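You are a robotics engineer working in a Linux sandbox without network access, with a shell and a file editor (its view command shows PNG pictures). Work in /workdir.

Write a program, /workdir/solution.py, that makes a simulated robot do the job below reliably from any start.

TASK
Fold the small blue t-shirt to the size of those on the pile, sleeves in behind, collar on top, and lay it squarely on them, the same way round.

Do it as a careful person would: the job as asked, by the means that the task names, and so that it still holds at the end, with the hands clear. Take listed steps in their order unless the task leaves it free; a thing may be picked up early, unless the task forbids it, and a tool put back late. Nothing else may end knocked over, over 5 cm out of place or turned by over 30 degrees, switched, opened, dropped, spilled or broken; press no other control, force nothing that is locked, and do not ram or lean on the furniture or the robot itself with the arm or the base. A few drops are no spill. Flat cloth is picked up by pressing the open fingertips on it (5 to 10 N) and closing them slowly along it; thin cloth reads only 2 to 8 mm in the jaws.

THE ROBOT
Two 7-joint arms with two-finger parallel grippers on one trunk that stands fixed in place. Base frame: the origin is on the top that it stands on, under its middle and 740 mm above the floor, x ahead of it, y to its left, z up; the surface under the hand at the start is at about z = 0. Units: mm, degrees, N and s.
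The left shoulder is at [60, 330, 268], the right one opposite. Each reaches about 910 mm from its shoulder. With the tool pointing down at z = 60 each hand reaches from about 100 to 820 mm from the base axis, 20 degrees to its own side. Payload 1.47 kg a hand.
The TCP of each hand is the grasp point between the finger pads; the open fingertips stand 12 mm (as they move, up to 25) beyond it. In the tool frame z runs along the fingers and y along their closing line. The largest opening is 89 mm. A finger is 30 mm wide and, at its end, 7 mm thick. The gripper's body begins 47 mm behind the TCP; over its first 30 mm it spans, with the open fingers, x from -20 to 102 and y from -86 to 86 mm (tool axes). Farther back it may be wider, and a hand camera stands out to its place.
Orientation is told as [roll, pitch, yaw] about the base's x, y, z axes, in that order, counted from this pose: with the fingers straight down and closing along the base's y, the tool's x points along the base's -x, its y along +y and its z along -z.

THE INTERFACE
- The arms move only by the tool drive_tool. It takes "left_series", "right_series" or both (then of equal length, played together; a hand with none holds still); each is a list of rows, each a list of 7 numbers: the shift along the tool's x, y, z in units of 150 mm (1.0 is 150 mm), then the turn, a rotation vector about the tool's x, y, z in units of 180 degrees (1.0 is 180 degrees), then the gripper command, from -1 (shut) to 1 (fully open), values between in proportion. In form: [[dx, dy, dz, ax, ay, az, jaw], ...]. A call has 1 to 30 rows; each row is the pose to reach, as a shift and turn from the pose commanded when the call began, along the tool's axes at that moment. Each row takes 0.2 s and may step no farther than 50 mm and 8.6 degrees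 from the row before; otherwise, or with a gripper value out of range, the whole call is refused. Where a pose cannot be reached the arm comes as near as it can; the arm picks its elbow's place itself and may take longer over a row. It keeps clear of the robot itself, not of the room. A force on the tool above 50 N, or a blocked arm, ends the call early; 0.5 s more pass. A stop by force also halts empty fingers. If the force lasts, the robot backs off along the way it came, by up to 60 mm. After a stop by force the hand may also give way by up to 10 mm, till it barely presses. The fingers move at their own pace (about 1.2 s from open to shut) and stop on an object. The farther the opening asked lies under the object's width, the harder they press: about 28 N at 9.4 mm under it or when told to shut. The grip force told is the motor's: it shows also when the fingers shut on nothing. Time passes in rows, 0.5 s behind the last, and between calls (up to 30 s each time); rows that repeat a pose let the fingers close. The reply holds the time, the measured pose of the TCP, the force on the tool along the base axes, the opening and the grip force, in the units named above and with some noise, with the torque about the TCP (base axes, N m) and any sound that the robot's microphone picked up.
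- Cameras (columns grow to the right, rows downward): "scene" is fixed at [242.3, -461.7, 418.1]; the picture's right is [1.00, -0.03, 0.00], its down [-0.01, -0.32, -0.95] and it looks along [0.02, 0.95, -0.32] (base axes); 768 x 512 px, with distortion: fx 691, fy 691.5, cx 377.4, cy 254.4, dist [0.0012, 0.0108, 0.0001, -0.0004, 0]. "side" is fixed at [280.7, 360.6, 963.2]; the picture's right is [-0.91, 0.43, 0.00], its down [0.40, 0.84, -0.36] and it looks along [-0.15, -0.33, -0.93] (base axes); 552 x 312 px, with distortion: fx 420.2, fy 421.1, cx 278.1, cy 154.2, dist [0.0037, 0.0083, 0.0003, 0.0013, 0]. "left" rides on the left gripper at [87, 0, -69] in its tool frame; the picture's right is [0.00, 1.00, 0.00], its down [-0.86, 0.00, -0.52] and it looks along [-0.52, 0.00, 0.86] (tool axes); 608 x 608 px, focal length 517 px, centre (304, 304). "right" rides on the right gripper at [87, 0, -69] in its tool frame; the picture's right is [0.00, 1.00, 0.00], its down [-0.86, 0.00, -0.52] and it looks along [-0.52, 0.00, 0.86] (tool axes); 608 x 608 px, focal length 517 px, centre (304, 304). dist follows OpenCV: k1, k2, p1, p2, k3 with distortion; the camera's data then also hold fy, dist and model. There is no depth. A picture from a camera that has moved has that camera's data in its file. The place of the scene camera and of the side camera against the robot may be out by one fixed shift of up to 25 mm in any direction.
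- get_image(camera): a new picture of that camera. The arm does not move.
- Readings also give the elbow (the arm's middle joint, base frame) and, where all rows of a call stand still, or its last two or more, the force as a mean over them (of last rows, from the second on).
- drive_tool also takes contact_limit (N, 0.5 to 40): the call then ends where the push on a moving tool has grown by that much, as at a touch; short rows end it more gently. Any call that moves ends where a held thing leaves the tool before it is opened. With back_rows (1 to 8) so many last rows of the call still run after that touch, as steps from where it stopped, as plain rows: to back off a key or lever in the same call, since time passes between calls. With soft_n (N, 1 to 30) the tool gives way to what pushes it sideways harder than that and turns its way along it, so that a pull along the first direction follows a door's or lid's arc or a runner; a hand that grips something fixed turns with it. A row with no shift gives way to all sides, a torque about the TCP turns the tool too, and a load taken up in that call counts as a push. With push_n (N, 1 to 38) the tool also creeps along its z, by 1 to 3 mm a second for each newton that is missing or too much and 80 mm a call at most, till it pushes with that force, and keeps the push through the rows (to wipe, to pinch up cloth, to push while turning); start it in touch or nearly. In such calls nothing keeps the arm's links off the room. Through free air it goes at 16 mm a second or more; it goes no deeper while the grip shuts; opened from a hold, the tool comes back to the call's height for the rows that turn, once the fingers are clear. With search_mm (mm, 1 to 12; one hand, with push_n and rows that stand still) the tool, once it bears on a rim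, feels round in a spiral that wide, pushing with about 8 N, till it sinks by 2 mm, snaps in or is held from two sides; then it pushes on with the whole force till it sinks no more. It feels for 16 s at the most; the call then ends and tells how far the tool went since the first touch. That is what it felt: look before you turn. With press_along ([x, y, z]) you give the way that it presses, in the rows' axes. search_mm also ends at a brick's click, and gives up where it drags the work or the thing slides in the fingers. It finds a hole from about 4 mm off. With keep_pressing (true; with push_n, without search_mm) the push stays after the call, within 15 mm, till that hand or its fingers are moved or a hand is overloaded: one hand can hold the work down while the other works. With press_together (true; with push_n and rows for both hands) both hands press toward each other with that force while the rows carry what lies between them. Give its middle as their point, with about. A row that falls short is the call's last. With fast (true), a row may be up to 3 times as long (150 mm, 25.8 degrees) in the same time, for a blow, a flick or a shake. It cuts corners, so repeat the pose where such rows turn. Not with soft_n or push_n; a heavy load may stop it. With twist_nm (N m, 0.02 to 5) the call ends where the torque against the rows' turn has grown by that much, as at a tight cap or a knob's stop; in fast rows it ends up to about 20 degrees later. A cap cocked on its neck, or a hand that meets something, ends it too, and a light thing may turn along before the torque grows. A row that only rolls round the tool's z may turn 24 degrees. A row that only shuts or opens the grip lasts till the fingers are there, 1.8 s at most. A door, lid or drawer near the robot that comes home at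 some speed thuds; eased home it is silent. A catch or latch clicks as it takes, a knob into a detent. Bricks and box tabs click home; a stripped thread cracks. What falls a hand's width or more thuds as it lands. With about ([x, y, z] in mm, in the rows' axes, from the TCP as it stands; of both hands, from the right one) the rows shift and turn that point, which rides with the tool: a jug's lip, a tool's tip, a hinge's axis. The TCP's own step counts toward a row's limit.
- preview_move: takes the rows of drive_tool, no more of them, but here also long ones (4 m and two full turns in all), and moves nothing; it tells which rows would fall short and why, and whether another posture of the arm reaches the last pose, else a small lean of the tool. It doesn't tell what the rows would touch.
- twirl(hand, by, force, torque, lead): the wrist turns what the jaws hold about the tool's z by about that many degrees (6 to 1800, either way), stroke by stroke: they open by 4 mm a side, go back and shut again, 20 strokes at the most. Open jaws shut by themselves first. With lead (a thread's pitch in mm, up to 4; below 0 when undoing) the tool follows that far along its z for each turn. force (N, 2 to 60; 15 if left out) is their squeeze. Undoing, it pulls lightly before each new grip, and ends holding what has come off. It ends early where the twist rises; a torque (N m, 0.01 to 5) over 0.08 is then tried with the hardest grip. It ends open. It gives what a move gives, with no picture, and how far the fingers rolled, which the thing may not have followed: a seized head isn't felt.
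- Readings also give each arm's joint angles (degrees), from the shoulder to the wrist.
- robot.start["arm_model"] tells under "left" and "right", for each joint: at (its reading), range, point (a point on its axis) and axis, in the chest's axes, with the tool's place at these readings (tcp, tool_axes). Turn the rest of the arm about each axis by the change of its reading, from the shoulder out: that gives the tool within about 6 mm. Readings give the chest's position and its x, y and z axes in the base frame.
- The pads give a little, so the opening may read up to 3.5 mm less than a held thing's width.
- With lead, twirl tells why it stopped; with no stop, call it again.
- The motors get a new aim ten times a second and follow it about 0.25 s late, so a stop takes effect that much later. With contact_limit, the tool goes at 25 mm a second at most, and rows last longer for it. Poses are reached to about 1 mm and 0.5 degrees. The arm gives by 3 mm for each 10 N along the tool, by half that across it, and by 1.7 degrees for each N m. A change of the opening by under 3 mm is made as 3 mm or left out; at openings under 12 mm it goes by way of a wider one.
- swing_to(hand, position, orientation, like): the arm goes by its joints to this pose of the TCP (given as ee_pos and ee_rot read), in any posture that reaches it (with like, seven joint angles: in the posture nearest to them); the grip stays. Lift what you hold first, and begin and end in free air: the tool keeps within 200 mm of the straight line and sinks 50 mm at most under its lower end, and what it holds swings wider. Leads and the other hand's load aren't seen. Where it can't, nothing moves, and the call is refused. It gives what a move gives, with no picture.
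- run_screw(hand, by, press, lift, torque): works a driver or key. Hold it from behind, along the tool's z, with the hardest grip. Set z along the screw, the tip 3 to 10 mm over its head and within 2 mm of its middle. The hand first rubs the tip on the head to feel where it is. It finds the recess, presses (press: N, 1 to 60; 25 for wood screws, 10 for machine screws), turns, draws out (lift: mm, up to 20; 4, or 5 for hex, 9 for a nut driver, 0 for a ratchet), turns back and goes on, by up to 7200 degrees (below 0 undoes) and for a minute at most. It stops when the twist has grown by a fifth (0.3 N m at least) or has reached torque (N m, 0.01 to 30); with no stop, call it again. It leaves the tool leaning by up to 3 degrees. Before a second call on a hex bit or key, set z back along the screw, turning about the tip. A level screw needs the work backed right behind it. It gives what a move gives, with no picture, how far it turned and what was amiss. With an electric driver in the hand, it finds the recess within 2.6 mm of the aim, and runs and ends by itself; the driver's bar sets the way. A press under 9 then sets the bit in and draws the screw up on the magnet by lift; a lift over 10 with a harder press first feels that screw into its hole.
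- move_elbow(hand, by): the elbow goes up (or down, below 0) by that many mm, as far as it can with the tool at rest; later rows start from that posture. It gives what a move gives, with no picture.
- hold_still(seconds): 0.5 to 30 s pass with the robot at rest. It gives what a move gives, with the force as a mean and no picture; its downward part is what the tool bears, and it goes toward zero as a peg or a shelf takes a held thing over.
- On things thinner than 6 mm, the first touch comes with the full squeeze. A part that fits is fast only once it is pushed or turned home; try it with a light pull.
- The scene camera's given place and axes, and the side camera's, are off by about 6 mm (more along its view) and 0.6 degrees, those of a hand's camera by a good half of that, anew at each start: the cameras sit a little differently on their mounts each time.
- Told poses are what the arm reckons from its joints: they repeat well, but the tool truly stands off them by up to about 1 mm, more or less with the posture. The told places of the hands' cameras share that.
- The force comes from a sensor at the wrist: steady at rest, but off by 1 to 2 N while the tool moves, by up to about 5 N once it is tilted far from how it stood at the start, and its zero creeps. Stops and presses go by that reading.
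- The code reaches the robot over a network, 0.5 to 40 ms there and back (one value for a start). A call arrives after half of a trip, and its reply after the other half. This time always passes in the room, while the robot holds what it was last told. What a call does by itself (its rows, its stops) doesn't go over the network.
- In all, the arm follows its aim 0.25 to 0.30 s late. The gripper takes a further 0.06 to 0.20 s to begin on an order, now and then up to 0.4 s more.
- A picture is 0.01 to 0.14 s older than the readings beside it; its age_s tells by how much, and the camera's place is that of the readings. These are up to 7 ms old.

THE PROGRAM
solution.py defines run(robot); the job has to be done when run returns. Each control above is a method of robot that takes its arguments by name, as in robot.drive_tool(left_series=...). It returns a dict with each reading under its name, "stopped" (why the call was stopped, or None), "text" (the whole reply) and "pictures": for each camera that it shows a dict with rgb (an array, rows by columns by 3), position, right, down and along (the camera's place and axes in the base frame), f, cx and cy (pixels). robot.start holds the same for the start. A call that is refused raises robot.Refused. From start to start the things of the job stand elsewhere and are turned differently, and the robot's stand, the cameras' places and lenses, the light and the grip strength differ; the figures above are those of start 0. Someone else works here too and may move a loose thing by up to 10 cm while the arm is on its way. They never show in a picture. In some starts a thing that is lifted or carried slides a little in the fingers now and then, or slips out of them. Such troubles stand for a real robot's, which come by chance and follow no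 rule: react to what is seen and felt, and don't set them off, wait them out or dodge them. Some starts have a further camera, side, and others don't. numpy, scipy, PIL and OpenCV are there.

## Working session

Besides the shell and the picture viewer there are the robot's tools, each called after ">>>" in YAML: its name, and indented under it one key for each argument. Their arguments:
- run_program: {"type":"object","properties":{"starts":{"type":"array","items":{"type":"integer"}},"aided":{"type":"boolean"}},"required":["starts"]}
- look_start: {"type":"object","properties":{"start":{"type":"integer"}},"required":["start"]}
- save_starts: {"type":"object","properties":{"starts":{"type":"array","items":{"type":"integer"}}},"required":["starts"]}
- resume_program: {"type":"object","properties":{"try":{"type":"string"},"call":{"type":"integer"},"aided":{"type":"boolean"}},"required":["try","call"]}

Start 0 reads:
time_s: 0.0
left_ee_pos: [367.1, 513.2, 351.7]
left_ee_rot: [-0.1, 0.0, 0.0]
left_ft_force: [0.0, 0.0, 0.0]
left_torque: [0.0, 0.0, 0.0]
left_opening: 88.8
left_gripper_force: 0.1
left_joint angles: [-38.8, -23.3, 6.2, 119.2, 2.5, 84.0, 146.7]
left_elbow: [11.0, 282.9, 557.9]
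right_ee_pos: [461.6, 35.2, 345.9]
right_ee_rot: [0.0, 0.0, 0.0]
right_ft_force: [0.0, 0.0, 0.0]
right_torque: [0.0, 0.0, 0.0]
right_opening: 88.8
right_gripper_force: 0.0
right_joint angles: [36.7, 13.5, 6.7, 80.8, -1.6, 85.7, -136.7]
right_elbow: [152.0, -254.0, 541.0]
chest position: [-0.0, -0.1, 267.9]
chest axes: [[1.0, 0.0, 0.0], [0.0, 1.0, 0.0], [0.0, 0.0, 1.0]]
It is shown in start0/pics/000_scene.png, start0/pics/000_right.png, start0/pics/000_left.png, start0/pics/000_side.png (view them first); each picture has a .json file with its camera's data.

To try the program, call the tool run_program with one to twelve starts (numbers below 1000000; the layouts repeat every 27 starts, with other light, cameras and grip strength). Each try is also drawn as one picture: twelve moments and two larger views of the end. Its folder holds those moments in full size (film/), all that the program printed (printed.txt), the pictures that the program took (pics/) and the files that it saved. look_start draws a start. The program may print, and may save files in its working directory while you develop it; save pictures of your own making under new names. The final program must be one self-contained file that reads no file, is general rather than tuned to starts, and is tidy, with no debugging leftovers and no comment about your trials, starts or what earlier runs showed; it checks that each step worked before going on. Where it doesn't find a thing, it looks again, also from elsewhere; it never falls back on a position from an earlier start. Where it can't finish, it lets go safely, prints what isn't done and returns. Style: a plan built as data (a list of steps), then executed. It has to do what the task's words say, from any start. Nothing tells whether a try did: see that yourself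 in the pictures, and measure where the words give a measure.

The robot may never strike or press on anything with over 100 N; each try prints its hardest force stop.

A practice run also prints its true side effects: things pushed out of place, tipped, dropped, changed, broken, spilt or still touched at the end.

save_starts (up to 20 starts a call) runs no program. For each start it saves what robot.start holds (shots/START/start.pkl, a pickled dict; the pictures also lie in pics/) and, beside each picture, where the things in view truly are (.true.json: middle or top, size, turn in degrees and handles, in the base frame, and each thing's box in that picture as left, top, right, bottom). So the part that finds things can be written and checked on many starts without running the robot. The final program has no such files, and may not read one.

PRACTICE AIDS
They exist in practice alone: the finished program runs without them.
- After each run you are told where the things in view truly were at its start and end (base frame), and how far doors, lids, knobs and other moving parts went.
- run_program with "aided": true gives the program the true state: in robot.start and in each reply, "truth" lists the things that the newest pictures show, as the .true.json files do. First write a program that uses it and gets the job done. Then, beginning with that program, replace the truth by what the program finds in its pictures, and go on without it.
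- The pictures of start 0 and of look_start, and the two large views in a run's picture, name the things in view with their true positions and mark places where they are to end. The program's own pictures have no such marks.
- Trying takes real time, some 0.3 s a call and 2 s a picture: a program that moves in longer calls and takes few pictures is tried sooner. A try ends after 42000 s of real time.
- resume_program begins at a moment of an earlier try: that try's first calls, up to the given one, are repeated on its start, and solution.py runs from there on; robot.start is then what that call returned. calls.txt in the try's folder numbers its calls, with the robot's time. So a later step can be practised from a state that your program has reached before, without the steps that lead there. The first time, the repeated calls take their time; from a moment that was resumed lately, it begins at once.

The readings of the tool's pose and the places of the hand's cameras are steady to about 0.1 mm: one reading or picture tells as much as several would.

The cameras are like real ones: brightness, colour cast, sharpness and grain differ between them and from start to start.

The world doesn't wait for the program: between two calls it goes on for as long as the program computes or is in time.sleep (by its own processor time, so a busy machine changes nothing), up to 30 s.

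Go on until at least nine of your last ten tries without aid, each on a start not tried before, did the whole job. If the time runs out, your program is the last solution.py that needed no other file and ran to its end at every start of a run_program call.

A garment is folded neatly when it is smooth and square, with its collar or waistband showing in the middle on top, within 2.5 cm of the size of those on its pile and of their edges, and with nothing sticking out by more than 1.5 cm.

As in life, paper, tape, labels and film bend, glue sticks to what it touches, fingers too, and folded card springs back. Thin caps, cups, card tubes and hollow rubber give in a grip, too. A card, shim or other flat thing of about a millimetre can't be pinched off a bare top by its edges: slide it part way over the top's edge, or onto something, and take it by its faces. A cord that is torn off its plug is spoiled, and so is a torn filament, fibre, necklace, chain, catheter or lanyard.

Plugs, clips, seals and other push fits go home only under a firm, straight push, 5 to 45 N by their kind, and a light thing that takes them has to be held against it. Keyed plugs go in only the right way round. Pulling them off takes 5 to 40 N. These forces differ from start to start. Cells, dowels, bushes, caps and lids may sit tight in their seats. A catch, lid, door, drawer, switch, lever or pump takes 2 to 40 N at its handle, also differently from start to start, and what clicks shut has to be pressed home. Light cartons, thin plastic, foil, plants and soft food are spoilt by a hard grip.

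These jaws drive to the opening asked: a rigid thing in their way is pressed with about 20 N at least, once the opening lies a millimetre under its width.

```bash
cd /workdir; ls -laR . | head -50; cat start0/pics/*.json; nproc; free -g; python3 -V
```

```text
.:
total 16
drwxr-xr-x  4 agent agent 4096 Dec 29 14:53 .
drwxr-xr-x 22 root  root  4096 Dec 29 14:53 ..
drwxr-xr-x  2 agent agent 4096 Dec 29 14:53 pics
drwxr-xr-x  3 agent agent 4096 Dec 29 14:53 start0

./pics:
total 8
drwxr-xr-x 2 agent agent 4096 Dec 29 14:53 .
drwxr-xr-x 4 agent agent 4096 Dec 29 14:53 ..

./start0:
total 12
drwxr-xr-x 3 agent agent 4096 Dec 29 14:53 .
drwxr-xr-x 4 agent agent 4096 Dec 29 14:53 ..
drwxr-xr-x 2 agent agent 4096 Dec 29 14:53 pics

./start0/pics:
total 1488
drwxr-xr-x 2 agent agent   4096 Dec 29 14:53 .
drwxr-xr-x 3 agent agent   4096 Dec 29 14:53 ..
-rw-r--r-- 1 agent agent    191 Jan  1  1970 000_left.json
-rw-r--r-- 1 agent agent 372066 Jan  1  1970 000_left.png
-rw-r--r-- 1 agent agent    191 Jan  1  1970 000_right.json
-rw-r--r-- 1 agent agent 441459 Jan  1  1970 000_right.png
-rw-r--r-- 1 agent agent    273 Jan  1  1970 000_scene.json
-rw-r--r-- 1 agent agent 449591 Jan  1  1970 000_scene.png
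-rw-r--r-- 1 agent agent    272 Jan  1  1970 000_side.json
-rw-r--r-- 1 agent agent 231232 Jan  1  1970 000_side.png
{"position": [281.3, 512.6, 421.1], "right": [0.0013, 1.0, -0.0022], "down": [0.857, 0.0001, 0.5152], "along": [0.5152, -0.0026, -0.857], "f": 516.9, "cx": 304.0, "cy": 304.0, "age_s": 0.045}{"position": [374.4, 34.2, 413.1], "right": [0.0014, 1.0, -0.0004], "down": [0.8564, -0.001, 0.5164], "along": [0.5164, -0.001, -0.8564], "f": 516.9, "cx": 304.0, "cy": 304.0, "age_s": 0.049}{"position": [242.3, -461.7, 418.1], "right": [0.9997, -0.0252, 0.0], "down": [-0.0079, -0.3153, -0.949], "along": [0.0239, 0.9487, -0.3154], "f": 691.0, "cx": 377.4, "cy": 254.4, "fy": 691.5, "dist": [0.0012, 0.0108, 0.0001, -0.0004, 0], "model": "radial", "age_s": 0.039}{"position": [280.7, 360.6, 963.2], "right": [-0.9052, 0.4251, 0.0], "down": [0.3965, 0.8444, -0.3603], "along": [-0.1531, -0.3261, -0.9328], "f": 420.2, "cx": 278.1, "cy": 154.2, "fy": 421.1, "dist": [0.0037, 0.0083, 0.0003, 0.0013, 0], "model": "radial", "age_s": 0.048}2
               total        used        free      shared  buff/cache   available
Mem:               3           0           3           0           0           3
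Swap:              0           0           0
Python 3.13.15
```

View /workdir/start0/pics/000_scene.png

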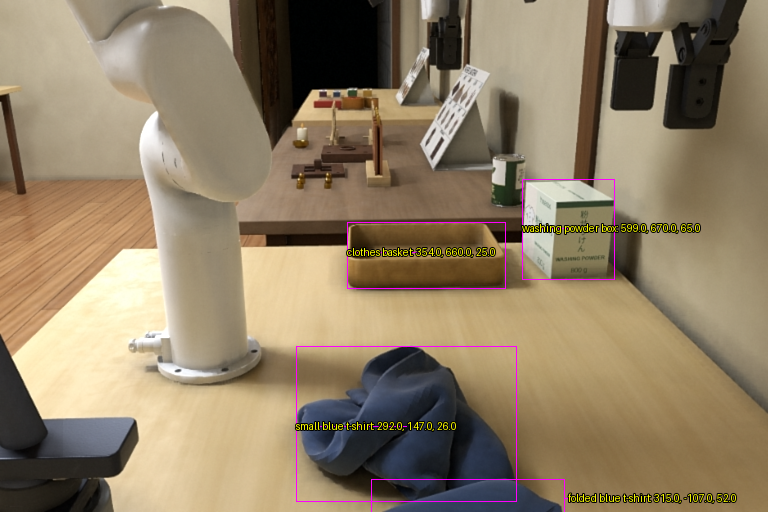

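View /workdir/start0/pics/000_right.png

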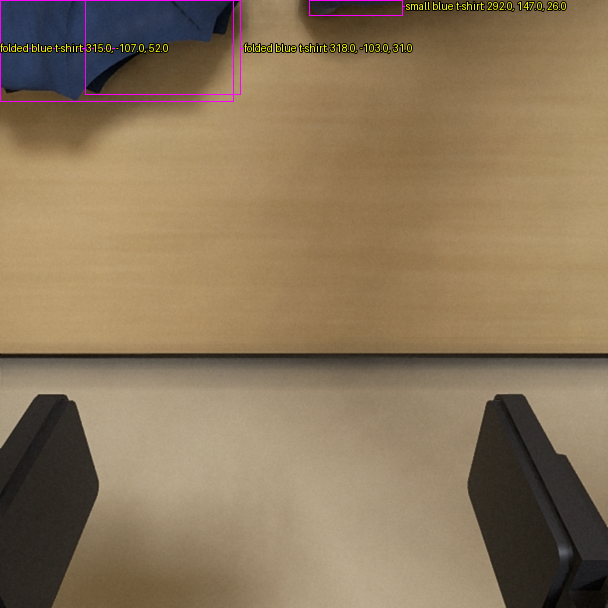

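View /workdir/start0/pics/000_left.png

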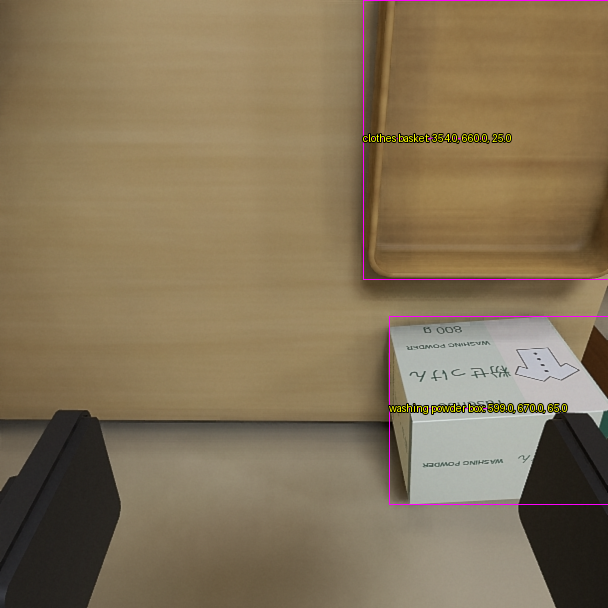

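View /workdir/start0/pics/000_side.png

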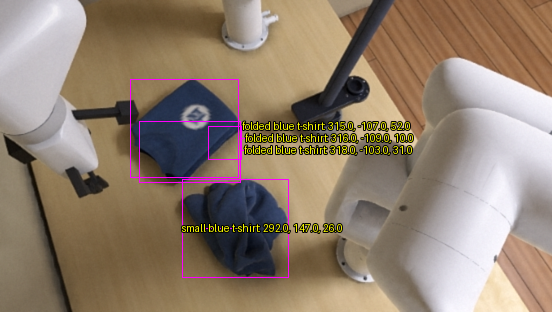

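>>> save_starts:
  starts: [0,1,2,3,4,5,6,7,8,9,10,11,12,13,14,15,16,17,18,19]

```text
shots/0: start.pkl, pics/000_scene.true.json, pics/000_right.true.json, pics/000_left.true.json, pics/000_side.true.json
shots/1: start.pkl, pics/000_scene.true.json, pics/000_right.true.json, pics/000_left.true.json, pics/000_side.true.json
shots/2: start.pkl, pics/000_scene.true.json, pics/000_right.true.json, pics/000_left.true.json, pics/000_side.true.json
shots/3: start.pkl, pics/000_scene.true.json, pics/000_right.true.json, pics/000_left.true.json, pics/000_side.true.json
shots/4: start.pkl, pics/000_scene.true.json, pics/000_right.true.json, pics/000_left.true.json, pics/000_side.true.json
shots/5: start.pkl, pics/000_scene.true.json, pics/000_right.true.json, pics/000_left.true.json, pics/000_side.true.json
shots/6: start.pkl, pics/000_scene.true.json, pics/000_right.true.json, pics/000_left.true.json, pics/000_side.true.json
shots/7: start.pkl, pics/000_scene.true.json, pics/000_right.true.json, pics/000_left.true.json, pics/000_side.true.json
shots/8: start.pkl, pics/000_scene.true.json, pics/000_right.true.json, pics/000_left.true.json, pics/000_side.true.json
shots/9: start.pkl, pics/000_scene.true.json, pics/000_right.true.json, pics/000_left.true.json, pics/000_side.true.json
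shots/10: start.pkl, pics/000_scene.true.json, pics/000_right.true.json, pics/000_left.true.json, pics/000_side.true.json
shots/11: start.pkl, pics/000_scene.true.json, pics/000_right.true.json, pics/000_left.true.json, pics/000_side.true.json
shots/12: start.pkl, pics/000_scene.true.json, pics/000_right.true.json, pics/000_left.true.json, pics/000_side.true.json
shots/13: start.pkl, pics/000_scene.true.json, pics/000_right.true.json, pics/000_left.true.json, pics/000_side.true.json
shots/14: start.pkl, pics/000_scene.true.json, pics/000_right.true.json, pics/000_left.true.json, pics/000_side.true.json
shots/15: start.pkl, pics/000_scene.true.json, pics/000_right.true.json, pics/000_left.true.json, pics/000_side.true.json
shots/16: start.pkl, pics/000_scene.true.json, pics/000_right.true.json, pics/000_left.true.json, pics/000_side.true.json
shots/17: start.pkl, pics/000_scene.true.json, pics/000_right.true.json, pics/000_left.true.json, pics/000_side.true.json
shots/18: start.pkl, pics/000_scene.true.json, pics/000_right.true.json, pics/000_left.true.json, pics/000_side.true.json
shots/19: start.pkl, pics/000_scene.true.json, pics/000_right.true.json, pics/000_left.true.json, pics/000_side.true.json
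```

```bash
cd /workdir; pip list 2>/dev/null; which gcc g++ cc clang; lscpu | head -40; df -h /workdir
```

```text
Filesystem      Size  Used Avail Use% Mounted on
/dev/vda        252G  1.5G   80G   2% /which: no gcc in (/usr/local/sbin:/usr/local/bin:/usr/sbin:/usr/bin:/sbin:/bin)
which: no g++ in (/usr/local/sbin:/usr/local/bin:/usr/sbin:/usr/bin:/sbin:/bin)
which: no cc in (/usr/local/sbin:/usr/local/bin:/usr/sbin:/usr/bin:/sbin:/bin)
which: no clang in (/usr/local/sbin:/usr/local/bin:/usr/sbin:/usr/bin:/sbin:/bin)
bash: lscpu: command not found
```

>>> save_starts:
  starts: [20,21,22,23,24,25,26,27,28]

```text
shots/20: start.pkl, pics/000_scene.true.json, pics/000_right.true.json, pics/000_left.true.json, pics/000_side.true.json
shots/21: start.pkl, pics/000_scene.true.json, pics/000_right.true.json, pics/000_left.true.json, pics/000_side.true.json
shots/22: start.pkl, pics/000_scene.true.json, pics/000_right.true.json, pics/000_left.true.json, pics/000_side.true.json
shots/23: start.pkl, pics/000_scene.true.json, pics/000_right.true.json, pics/000_left.true.json, pics/000_side.true.json
shots/24: start.pkl, pics/000_scene.true.json, pics/000_right.true.json, pics/000_left.true.json, pics/000_side.true.json
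shots/25: start.pkl, pics/000_scene.true.json, pics/000_right.true.json, pics/000_left.true.json, pics/000_side.true.json
shots/26: start.pkl, pics/000_scene.true.json, pics/000_right.true.json, pics/000_left.true.json, pics/000_side.true.json
shots/27: start.pkl, pics/000_scene.true.json, pics/000_right.true.json, pics/000_left.true.json, pics/000_side.true.json
shots/28: start.pkl, pics/000_scene.true.json, pics/000_right.true.json, pics/000_left.true.json, pics/000_side.true.json
```

```bash
cd /workdir; mkdir -p tmp; python3 -c "
import pickle,json,glob,numpy as np,cv2
rows=[];sides=[]
for i in range(29):
    s=pickle.load(open(f'shots/{i}/start.pkl','rb'))
    th={}
    T=json.load(open(glob.glob(f'shots/{i}/pics/*scene.true.json')[0]))['things']
    print(i,list(s['pictures']),s['pictures']['scene']['position'],s['pictures'].get('side',{}).get('position'),s['left_ee_pos'],s['right_ee_pos'],s['chest position'],s['arm_model']['left']['point'][0])
    for t in T:
        print('    ',t['name'],t['centre'],t.get('size'),t.get('yaw'),t.get('lies_open'),t.get('top_z'))
    im=cv2.resize(s['pictures']['scene']['rgb'],(384,256));cv2.putText(im,str(i),(5,25),0,1,(255,0,0),2);rows.append(im)
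    im=cv2.resize(s['pictures']['side']['rgb'],(384,216));cv2.putText(im,str(i),(5,25),0,1,(255,0,0),2);sides.append(im)
for n,r in (('scene',rows),('side',sides)):
    r=r+[r[0]*0]
    cv2.imwrite(f'tmp/{n}.png',np.vstack([np.hstack(r[i:i+5]) for i in range(0,30,5)])[...,::-1])
"
```

```text
0 ['scene', 'right', 'left', 'side'] [ 242.3 -461.7  418.1] [280.7 360.6 963.2] [367.1, 513.2, 351.7] [461.6, 35.2, 345.9] [-0.0, -0.1, 267.9] [60.0, 330.0, 0.0]
     small blue t-shirt [292.0, 147.0, 26.0] None None 0.24 73.0
     folded blue t-shirt [315.0, -107.0, 52.0] [189.0, 229.0, 21.0] -70.0 None None
     clothes basket [354.0, 660.0, 25.0] [200.0, 250.0, 50.0] -90.0 None None
     folded blue t-shirt [318.0, -103.0, 31.0] [189.0, 229.0, 21.0] -68.0 None None
     folded blue t-shirt [316.0, -109.0, 10.0] [189.0, 229.0, 21.0] -71.0 None None
     washing powder box [599.0, 670.0, 65.0] [150.0, 95.0, 130.0] -85.0 None None
1 ['scene', 'right', 'left', 'side'] [229.4 648.  421.2] [-117.2 -124.2 1163.2] [429.0, 174.1, 281.5] [427.6, -177.0, 278.9] [0.0, -0.1, 268.0] [60.0, 330.0, 0.0]
     small blue t-shirt [250.0, -51.0, 26.0] None None 0.24 73.0
     folded blue t-shirt [369.0, -292.0, 52.0] [189.0, 229.0, 21.0] -72.0 None None
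     folded blue t-shirt [373.0, -286.0, 31.0] [189.0, 229.0, 21.0] -70.0 None None
     folded blue t-shirt [370.0, -292.0, 10.0] [189.0, 229.0, 21.0] -73.0 None None
     clothes basket [404.0, 460.0, 25.0] [200.0, 250.0, 50.0] -90.0 None None
     washing powder box [649.0, 470.0, 65.0] [150.0, 95.0, 130.0] -85.0 None None
2 ['scene', 'right', 'left', 'side'] [276.7 398.7 458.7] [ 253.8 -148.   856.3] [389.0, -44.3, 319.6] [334.0, -369.8, 351.3] [-0.0, -0.1, 268.0] [60.0, 330.0, 0.0]
     small blue t-shirt [351.0, -131.0, 26.0] None None 0.23 73.0
     folded blue t-shirt [228.0, -549.0, 52.0] [189.0, 229.0, 21.0] -69.0 None None
     folded blue t-shirt [231.0, -545.0, 31.0] [189.0, 229.0, 21.0] -68.0 None None
     folded blue t-shirt [229.0, -551.0, 10.0] [189.0, 229.0, 21.0] -71.0 None None
3 ['scene', 'right', 'left', 'side'] [ 65.5 664.1 320. ] [112.8 104.8 837.3] [411.5, 212.8, 287.8] [448.6, -113.0, 255.3] [0.0, 0.0, 268.1] [60.0, 330.0, 0.0]
     small blue t-shirt [343.0, 5.0, 26.0] None None 0.24 73.0
     folded blue t-shirt [378.0, -311.0, 52.0] [189.0, 229.0, 21.0] -103.0 None None
     folded blue t-shirt [384.0, -314.0, 31.0] [189.0, 229.0, 21.0] -102.0 None None
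     folded blue t-shirt [377.0, -317.0, 10.0] [189.0, 229.0, 21.0] -105.0 None None
     clothes basket [454.0, 510.0, 25.0] [200.0, 250.0, 50.0] -90.0 None None
4 ['scene', 'right', 'left', 'side'] [-208.2 -741.4  454.8] [  75.2 -249.6  914.5] [462.3, -14.5, 352.6] [411.0, -491.9, 321.3] [-0.1, 0.0, 268.1] [60.0, 330.0, 0.0]
     small blue t-shirt [369.0, -155.0, 26.0] None None 0.24 73.0
     folded blue t-shirt [276.0, -517.0, 52.0] [189.0, 229.0, 21.0] -105.0 None None
     folded blue t-shirt [282.0, -518.0, 31.0] [189.0, 229.0, 21.0] -104.0 None None
5 ['scene', 'right', 'left', 'side'] [ 333.2 -402.6  481.2] [335.5 348.8 914.9] [410.0, 492.5, 282.0] [520.9, 28.3, 262.8] [-0.0, 0.1, 267.8] [60.0, 330.0, 0.0]
     small blue t-shirt [401.0, 285.0, 26.0] None None 0.24 73.0
     folded blue t-shirt [231.0, 9.0, 52.0] [189.0, 229.0, 21.0] -117.0 None None
     folded blue t-shirt [236.0, 15.0, 31.0] [189.0, 229.0, 21.0] -116.0 None None
     clothes basket [454.0, 760.0, 25.0] [200.0, 250.0, 50.0] -90.0 None None
     folded blue t-shirt [228.0, 12.0, 10.0] [189.0, 229.0, 21.0] -118.0 None None
6 ['scene', 'right', 'left', 'side'] [ 345.8 -528.1  365.7] [-114.3  239.4 1266.6] [405.8, 491.1, 294.2] [462.1, -26.3, 363.7] [0.1, 0.1, 267.9] [60.0, 330.0, 0.0]
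     small blue t-shirt [298.0, 57.0, 26.0] None None 0.24 73.0
     clothes basket [404.0, 610.0, 25.0] [200.0, 250.0, 50.0] -90.0 None None
     washing powder box [649.0, 620.0, 65.0] [150.0, 95.0, 130.0] -85.0 None None
     folded blue t-shirt [335.0, -256.0, 52.0] [189.0, 229.0, 21.0] -78.0 None None
     folded blue t-shirt [341.0, -245.0, 31.0] [189.0, 229.0, 21.0] -76.0 None None
     folded blue t-shirt [337.0, -252.0, 10.0] [189.0, 229.0, 21.0] -79.0 None None
7 ['scene', 'right', 'left', 'side'] [ 615.7 -423.4  461.5] [366.6 106.2 936.6] [478.2, 434.0, 303.4] [494.7, -26.3, 339.9] [0.1, 0.0, 268.1] [60.0, 330.0, 0.0]
     small blue t-shirt [333.0, 174.0, 26.0] None None 0.24 73.0
     clothes basket [454.0, 610.0, 25.0] [200.0, 250.0, 50.0] -90.0 None None
     washing powder box [699.0, 620.0, 65.0] [150.0, 95.0, 130.0] -85.0 None None
     folded blue t-shirt [336.0, -209.0, 52.0] [189.0, 229.0, 21.0] -109.0 None None
     folded blue t-shirt [342.0, -208.0, 31.0] [189.0, 229.0, 21.0] -108.0 None None
     folded blue t-shirt [334.0, -211.0, 10.0] [189.0, 229.0, 21.0] -110.0 None None
8 ['scene', 'right', 'left', 'side'] [ -8.9 649.4 300.9] [144.1  64.5 866.1] [413.1, 208.1, 318.6] [367.7, -134.8, 322.4] [-0.0, -0.2, 268.1] [60.0, 330.0, 0.0]
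     small blue t-shirt [296.0, 68.0, 26.0] None None 0.23 73.0
     folded blue t-shirt [448.0, -291.0, 52.0] [189.0, 229.0, 21.0] -113.0 None None
     folded blue t-shirt [454.0, -287.0, 31.0] [189.0, 229.0, 21.0] -112.0 None None
     folded blue t-shirt [446.0, -289.0, 10.0] [189.0, 229.0, 21.0] -115.0 None None
     clothes basket [454.0, 510.0, 25.0] [200.0, 250.0, 50.0] -90.0 None None
9 ['scene', 'right', 'left', 'side'] [-100.3  733.8  493.6] [ 65.6 156.7 882.7] [353.9, 399.8, 345.3] [463.0, 12.1, 362.9] [-0.1, -0.2, 268.0] [60.0, 330.0, 0.0]
     small blue t-shirt [403.0, 135.0, 26.0] None None 0.24 73.0
     folded blue t-shirt [435.0, -130.0, 52.0] [189.0, 229.0, 21.0] -111.0 None None
     folded blue t-shirt [440.0, -128.0, 31.0] [189.0, 229.0, 21.0] -110.0 None None
     folded blue t-shirt [432.0, -130.0, 10.0] [189.0, 229.0, 21.0] -112.0 None None
     clothes basket [454.0, 660.0, 25.0] [200.0, 250.0, 50.0] -90.0 None None
10 ['scene', 'right', 'left', 'side'] [ -10.1 -875.7  315.2] [ 53.  -79.5 882.8] [462.4, 19.1, 338.1] [425.1, -448.2, 363.8] [0.0, 0.0, 267.9] [60.0, 330.0, 0.0]
     small blue t-shirt [346.0, -134.0, 26.0] None None 0.24 73.0
     folded blue t-shirt [232.0, -480.0, 52.0] [189.0, 229.0, 21.0] -89.0 None None
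     folded blue t-shirt [240.0, -474.0, 31.0] [189.0, 229.0, 21.0] -88.0 None None
     clothes basket [454.0, 310.0, 25.0] [200.0, 250.0, 50.0] -90.0 None None
11 ['scene', 'right', 'left', 'side'] [-162.1  739.5  376.2] [508.2 135.9 867.2] [413.8, 445.1, 334.1] [461.8, 30.3, 316.3] [-0.1, -0.1, 268.0] [60.0, 330.0, 0.0]
     small blue t-shirt [419.0, 197.0, 26.0] None None 0.24 73.0
     folded blue t-shirt [410.0, -46.0, 52.0] [189.0, 229.0, 21.0] -93.0 None None
     folded blue t-shirt [415.0, -43.0, 31.0] [189.0, 229.0, 21.0] -92.0 None None
     folded blue t-shirt [409.0, -51.0, 10.0] [189.0, 229.0, 21.0] -94.0 None None
     clothes basket [454.0, 710.0, 25.0] [200.0, 250.0, 50.0] -90.0 None None
12 ['scene', 'right', 'left', 'side'] [ 200.9 -667.7  382.9] [ 10.8 -45.1 852.3] [359.2, 156.3, 338.4] [350.0, -176.2, 345.3] [-0.2, -0.1, 268.0] [60.0, 330.0, 0.0]
     small blue t-shirt [313.0, -3.0, 26.0] None None 0.24 73.0
     folded blue t-shirt [290.0, -360.0, 52.0] [189.0, 229.0, 21.0] -77.0 None None
     folded blue t-shirt [296.0, -350.0, 31.0] [189.0, 229.0, 21.0] -76.0 None None
     folded blue t-shirt [292.0, -356.0, 10.0] [189.0, 229.0, 21.0] -79.0 None None
     clothes basket [404.0, 460.0, 25.0] [200.0, 250.0, 50.0] -90.0 None None
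13 ['scene', 'right', 'left', 'side'] [574.2 823.5 362.5] [ 38.7 112.7 851.7] [372.6, 382.2, 299.8] [462.6, 16.7, 335.4] [0.0, 0.1, 268.0] [60.0, 330.0, 0.0]
     small blue t-shirt [337.0, 72.0, 26.0] None None 0.24 73.0
     folded blue t-shirt [444.0, -165.0, 52.0] [189.0, 229.0, 21.0] -73.0 None None
     folded blue t-shirt [449.0, -158.0, 31.0] [189.0, 229.0, 21.0] -72.0 None None
     folded blue t-shirt [446.0, -164.0, 10.0] [189.0, 229.0, 21.0] -74.0 None None
     clothes basket [454.0, 610.0, 25.0] [200.0, 250.0, 50.0] -90.0 None None
14 ['scene', 'right', 'left', 'side'] [ 279.1 -513.2  361.5] [307.3 261.2 849.6] [351.1, 302.7, 324.7] [389.3, -40.5, 316.8] [-0.2, -0.1, 268.0] [60.0, 330.0, 0.0]
     small blue t-shirt [309.0, 172.0, 26.0] None None 0.23 73.0
     folded blue t-shirt [290.0, -307.0, 52.0] [189.0, 229.0, 21.0] -65.0 None None
     folded blue t-shirt [292.0, -305.0, 31.0] [189.0, 229.0, 21.0] -64.0 None None
     folded blue t-shirt [290.0, -312.0, 10.0] [189.0, 229.0, 21.0] -66.0 None None
     clothes basket [454.0, 610.0, 25.0] [200.0, 250.0, 50.0] -90.0 None None
15 ['scene', 'right', 'left', 'side'] [-425.9  450.5  336.1] [-184.6 -195.8 1213.4] [414.7, 205.2, 321.6] [437.6, -150.3, 297.6] [-0.0, -0.0, 267.9] [60.0, 330.0, 0.0]
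     small blue t-shirt [162.0, 74.0, 26.0] None None 0.24 73.0
     folded blue t-shirt [280.0, -231.0, 52.0] [189.0, 229.0, 21.0] -99.0 None None
     folded blue t-shirt [285.0, -233.0, 31.0] [189.0, 229.0, 21.0] -98.0 None None
     folded blue t-shirt [279.0, -240.0, 10.0] [189.0, 229.0, 21.0] -101.0 None None
     washing powder box [499.0, 520.0, 65.0] [150.0, 95.0, 130.0] -85.0 None None
16 ['scene', 'right', 'left', 'side'] [ 132.1 -453.   373.1] [ 68.1  83.  883.1] [394.0, 505.4, 351.7] [462.9, -16.2, 280.0] [-0.1, -0.1, 268.1] [60.0, 330.0, 0.0]
     small blue t-shirt [298.0, 129.0, 26.0] None None 0.24 73.0
     folded blue t-shirt [418.0, -180.0, 52.0] [189.0, 229.0, 21.0] -69.0 None None
     folded blue t-shirt [422.0, -176.0, 31.0] [189.0, 229.0, 21.0] -68.0 None None
     folded blue t-shirt [419.0, -181.0, 10.0] [189.0, 229.0, 21.0] -71.0 None None
     clothes basket [454.0, 660.0, 25.0] [200.0, 250.0, 50.0] -90.0 None None
     washing powder box [699.0, 670.0, 65.0] [150.0, 95.0, 130.0] -85.0 None None
17 ['scene', 'right', 'left', 'side'] [555.8 542.4 392.9] [217.2 -49.4 907.7] [528.7, 97.1, 260.9] [459.8, -313.2, 264.6] [0.1, -0.0, 267.8] [60.0, 330.0, 0.0]
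     small blue t-shirt [383.0, -79.0, 26.0] None None 0.24 73.0
     folded blue t-shirt [412.0, -370.0, 52.0] [189.0, 229.0, 21.0] -85.0 None None
     folded blue t-shirt [419.0, -361.0, 31.0] [189.0, 229.0, 21.0] -84.0 None None
     folded blue t-shirt [414.0, -369.0, 10.0] [189.0, 229.0, 21.0] -87.0 None None
     clothes basket [454.0, 410.0, 25.0] [200.0, 250.0, 50.0] -90.0 None None
18 ['scene', 'right', 'left', 'side'] [150.9 660.5 361.6] [358.8  29.  860.5] [423.5, 186.7, 263.2] [443.2, -132.9, 284.5] [-0.1, -0.0, 267.9] [60.0, 330.0, 0.0]
     small blue t-shirt [321.0, 2.0, 26.0] None None 0.24 73.0
     folded blue t-shirt [290.0, -366.0, 52.0] [189.0, 229.0, 21.0] -65.0 None None
     folded blue t-shirt [292.0, -364.0, 31.0] [189.0, 229.0, 21.0] -64.0 None None
     folded blue t-shirt [290.0, -371.0, 10.0] [189.0, 229.0, 21.0] -66.0 None None
     clothes basket [454.0, 510.0, 25.0] [200.0, 250.0, 50.0] -90.0 None None
19 ['scene', 'right', 'left', 'side'] [611.6 485.8 454.8] [  7.6  69.2 845. ] [359.3, 155.6, 320.5] [360.4, -154.1, 344.9] [-0.2, 0.1, 268.0] [60.0, 330.0, 0.0]
     small blue t-shirt [357.0, 3.0, 26.0] None None 0.24 73.0
     folded blue t-shirt [278.0, -275.0, 52.0] [189.0, 229.0, 21.0] -89.0 None None
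     folded blue t-shirt [286.0, -269.0, 31.0] [189.0, 229.0, 21.0] -88.0 None None
     folded blue t-shirt [279.0, -277.0, 10.0] [189.0, 229.0, 21.0] -90.0 None None
     clothes basket [404.0, 460.0, 25.0] [200.0, 250.0, 50.0] -90.0 None None
20 ['scene', 'right', 'left', 'side'] [1232.7  647.2  587.2] [595.  245.3 865.2] [439.1, 424.7, 266.5] [386.3, -64.2, 331.1] [-0.2, 0.0, 268.0] [60.0, 330.0, 0.0]
     small blue t-shirt [444.0, 148.0, 26.0] None None 0.24 73.0
     folded blue t-shirt [236.0, -215.0, 52.0] [189.0, 229.0, 21.0] -155.0 None None
     folded blue t-shirt [241.0, -217.0, 31.0] [189.0, 229.0, 21.0] -154.0 None None
     folded blue t-shirt [234.0, -213.0, 10.0] [189.0, 229.0, 21.0] -157.0 None None
21 ['scene', 'right', 'left', 'side'] [202.8 548.1 419.8] [339.6 103.5 862. ] [375.4, 110.7, 307.9] [407.8, -341.9, 282.5] [0.0, 0.2, 268.0] [60.0, 330.0, 0.0]
     small blue t-shirt [300.0, -40.0, 26.0] None None 0.24 73.0
     folded blue t-shirt [349.0, -353.0, 52.0] [189.0, 229.0, 21.0] -67.0 None None
     folded blue t-shirt [352.0, -350.0, 31.0] [189.0, 229.0, 21.0] -66.0 None None
     folded blue t-shirt [350.0, -356.0, 10.0] [189.0, 229.0, 21.0] -68.0 None None
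     clothes basket [454.0, 410.0, 25.0] [200.0, 250.0, 50.0] -90.0 None None
22 ['scene', 'right', 'left', 'side'] [ 536.1 -537.   317.9] [104.4 -39.6 834.9] [404.9, 224.4, 271.3] [370.6, -126.6, 302.6] [-0.0, 0.1, 268.0] [60.0, 330.0, 0.0]
     small blue t-shirt [327.0, 69.0, 26.0] None None 0.24 73.0
     folded blue t-shirt [367.0, -391.0, 52.0] [189.0, 229.0, 21.0] -75.0 None None
     folded blue t-shirt [372.0, -383.0, 31.0] [189.0, 229.0, 21.0] -73.0 None None
     clothes basket [454.0, 510.0, 25.0] [200.0, 250.0, 50.0] -90.0 None None
     folded blue t-shirt [368.0, -388.0, 10.0] [189.0, 229.0, 21.0] -76.0 None None
23 ['scene', 'right', 'left', 'side'] [ 252.  -493.4  315.2] [441.3 264.  938.1] [409.2, 493.8, 280.1] [462.9, 0.7, 352.7] [-0.2, -0.2, 267.8] [60.0, 330.0, 0.0]
     small blue t-shirt [338.0, 233.0, 26.0] None None 0.24 73.0
     clothes basket [454.0, 660.0, 25.0] [200.0, 250.0, 50.0] -90.0 None None
     folded blue t-shirt [464.0, -137.0, 52.0] [189.0, 229.0, 21.0] -101.0 None None
     folded blue t-shirt [470.0, -141.0, 31.0] [189.0, 229.0, 21.0] -100.0 None None
     folded blue t-shirt [463.0, -144.0, 10.0] [189.0, 229.0, 21.0] -103.0 None None
     washing powder box [699.0, 670.0, 65.0] [150.0, 95.0, 130.0] -85.0 None None
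24 ['scene', 'right', 'left', 'side'] [272.6 643.7 468.6] [ 74.1 -50.1 839.4] [451.9, 204.2, 264.2] [435.0, -157.0, 283.3] [-0.1, -0.0, 268.0] [60.0, 330.0, 0.0]
     small blue t-shirt [325.0, 50.0, 26.0] None None 0.24 73.0
     folded blue t-shirt [363.0, -308.0, 52.0] [189.0, 229.0, 21.0] -77.0 None None
     folded blue t-shirt [368.0, -299.0, 31.0] [189.0, 229.0, 21.0] -76.0 None None
     folded blue t-shirt [364.0, -305.0, 10.0] [189.0, 229.0, 21.0] -79.0 None None
     clothes basket [454.0, 510.0, 25.0] [200.0, 250.0, 50.0] -90.0 None None
     washing powder box [699.0, 520.0, 65.0] [150.0, 95.0, 130.0] -85.0 None None
25 ['scene', 'right', 'left', 'side'] [161.6 456.8 402.1] [ 347.1 -299.8  916.3] [490.1, 2.2, 300.8] [438.0, -441.0, 311.9] [-0.2, -0.2, 268.0] [60.0, 330.0, 0.0]
     small blue t-shirt [323.0, -122.0, 26.0] None None 0.24 73.0
     folded blue t-shirt [349.0, -503.0, 52.0] [189.0, 229.0, 21.0] -67.0 None None
     folded blue t-shirt [352.0, -500.0, 31.0] [189.0, 229.0, 21.0] -65.0 None None
     folded blue t-shirt [350.0, -506.0, 10.0] [189.0, 229.0, 21.0] -68.0 None None
     clothes basket [454.0, 310.0, 25.0] [200.0, 250.0, 50.0] -90.0 None None
     washing powder box [699.0, 320.0, 65.0] [150.0, 95.0, 130.0] -85.0 None None
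26 ['scene', 'right', 'left', 'side'] [619.6 817.8 396.8] [196.6 -87.2 888.3] [417.6, 418.7, 342.2] [459.1, -57.5, 342.1] [-0.1, -0.1, 268.2] [60.0, 330.0, 0.0]
     small blue t-shirt [345.0, 76.0, 26.0] None None 0.24 73.0
     folded blue t-shirt [312.0, -250.0, 52.0] [189.0, 229.0, 21.0] -82.0 None None
     clothes basket [454.0, 610.0, 25.0] [200.0, 250.0, 50.0] -90.0 None None
     folded blue t-shirt [318.0, -239.0, 31.0] [189.0, 229.0, 21.0] -81.0 None None
     folded blue t-shirt [314.0, -247.0, 10.0] [189.0, 229.0, 21.0] -84.0 None None
     washing powder box [699.0, 620.0, 65.0] [150.0, 95.0, 130.0] -85.0 None None
27 ['scene', 'right', 'left', 'side'] [-61.4 834.5 420.7] [ -77.7   90.8 1222.8] [393.9, 421.3, 301.7] [520.2, 10.6, 275.9] [-0.2, -0.0, 268.0] [60.0, 330.0, 0.0]
     small blue t-shirt [292.0, 147.0, 26.0] None None 0.24 73.0
     folded blue t-shirt [315.0, -107.0, 52.0] [189.0, 229.0, 21.0] -70.0 None None
     folded blue t-shirt [318.0, -103.0, 31.0] [189.0, 229.0, 21.0] -68.0 None None
     folded blue t-shirt [316.0, -109.0, 10.0] [189.0, 229.0, 21.0] -71.0 None None
     clothes basket [354.0, 660.0, 25.0] [200.0, 250.0, 50.0] -90.0 None None
     washing powder box [599.0, 670.0, 65.0] [150.0, 95.0, 130.0] -85.0 None None
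28 ['scene', 'right', 'left', 'side'] [ 553.1 -660.9  330.3] [-18.1 -16.4 837.3] [378.7, 98.5, 334.6] [393.1, -244.1, 279.6] [-0.0, -0.0, 268.0] [60.0, 330.0, 0.0]
     small blue t-shirt [250.0, -51.0, 26.0] None None 0.24 73.0
     folded blue t-shirt [369.0, -292.0, 52.0] [189.0, 229.0, 21.0] -72.0 None None
     folded blue t-shirt [373.0, -286.0, 31.0] [189.0, 229.0, 21.0] -70.0 None None
     folded blue t-shirt [370.0, -292.0, 10.0] [189.0, 229.0, 21.0] -73.0 None None
```

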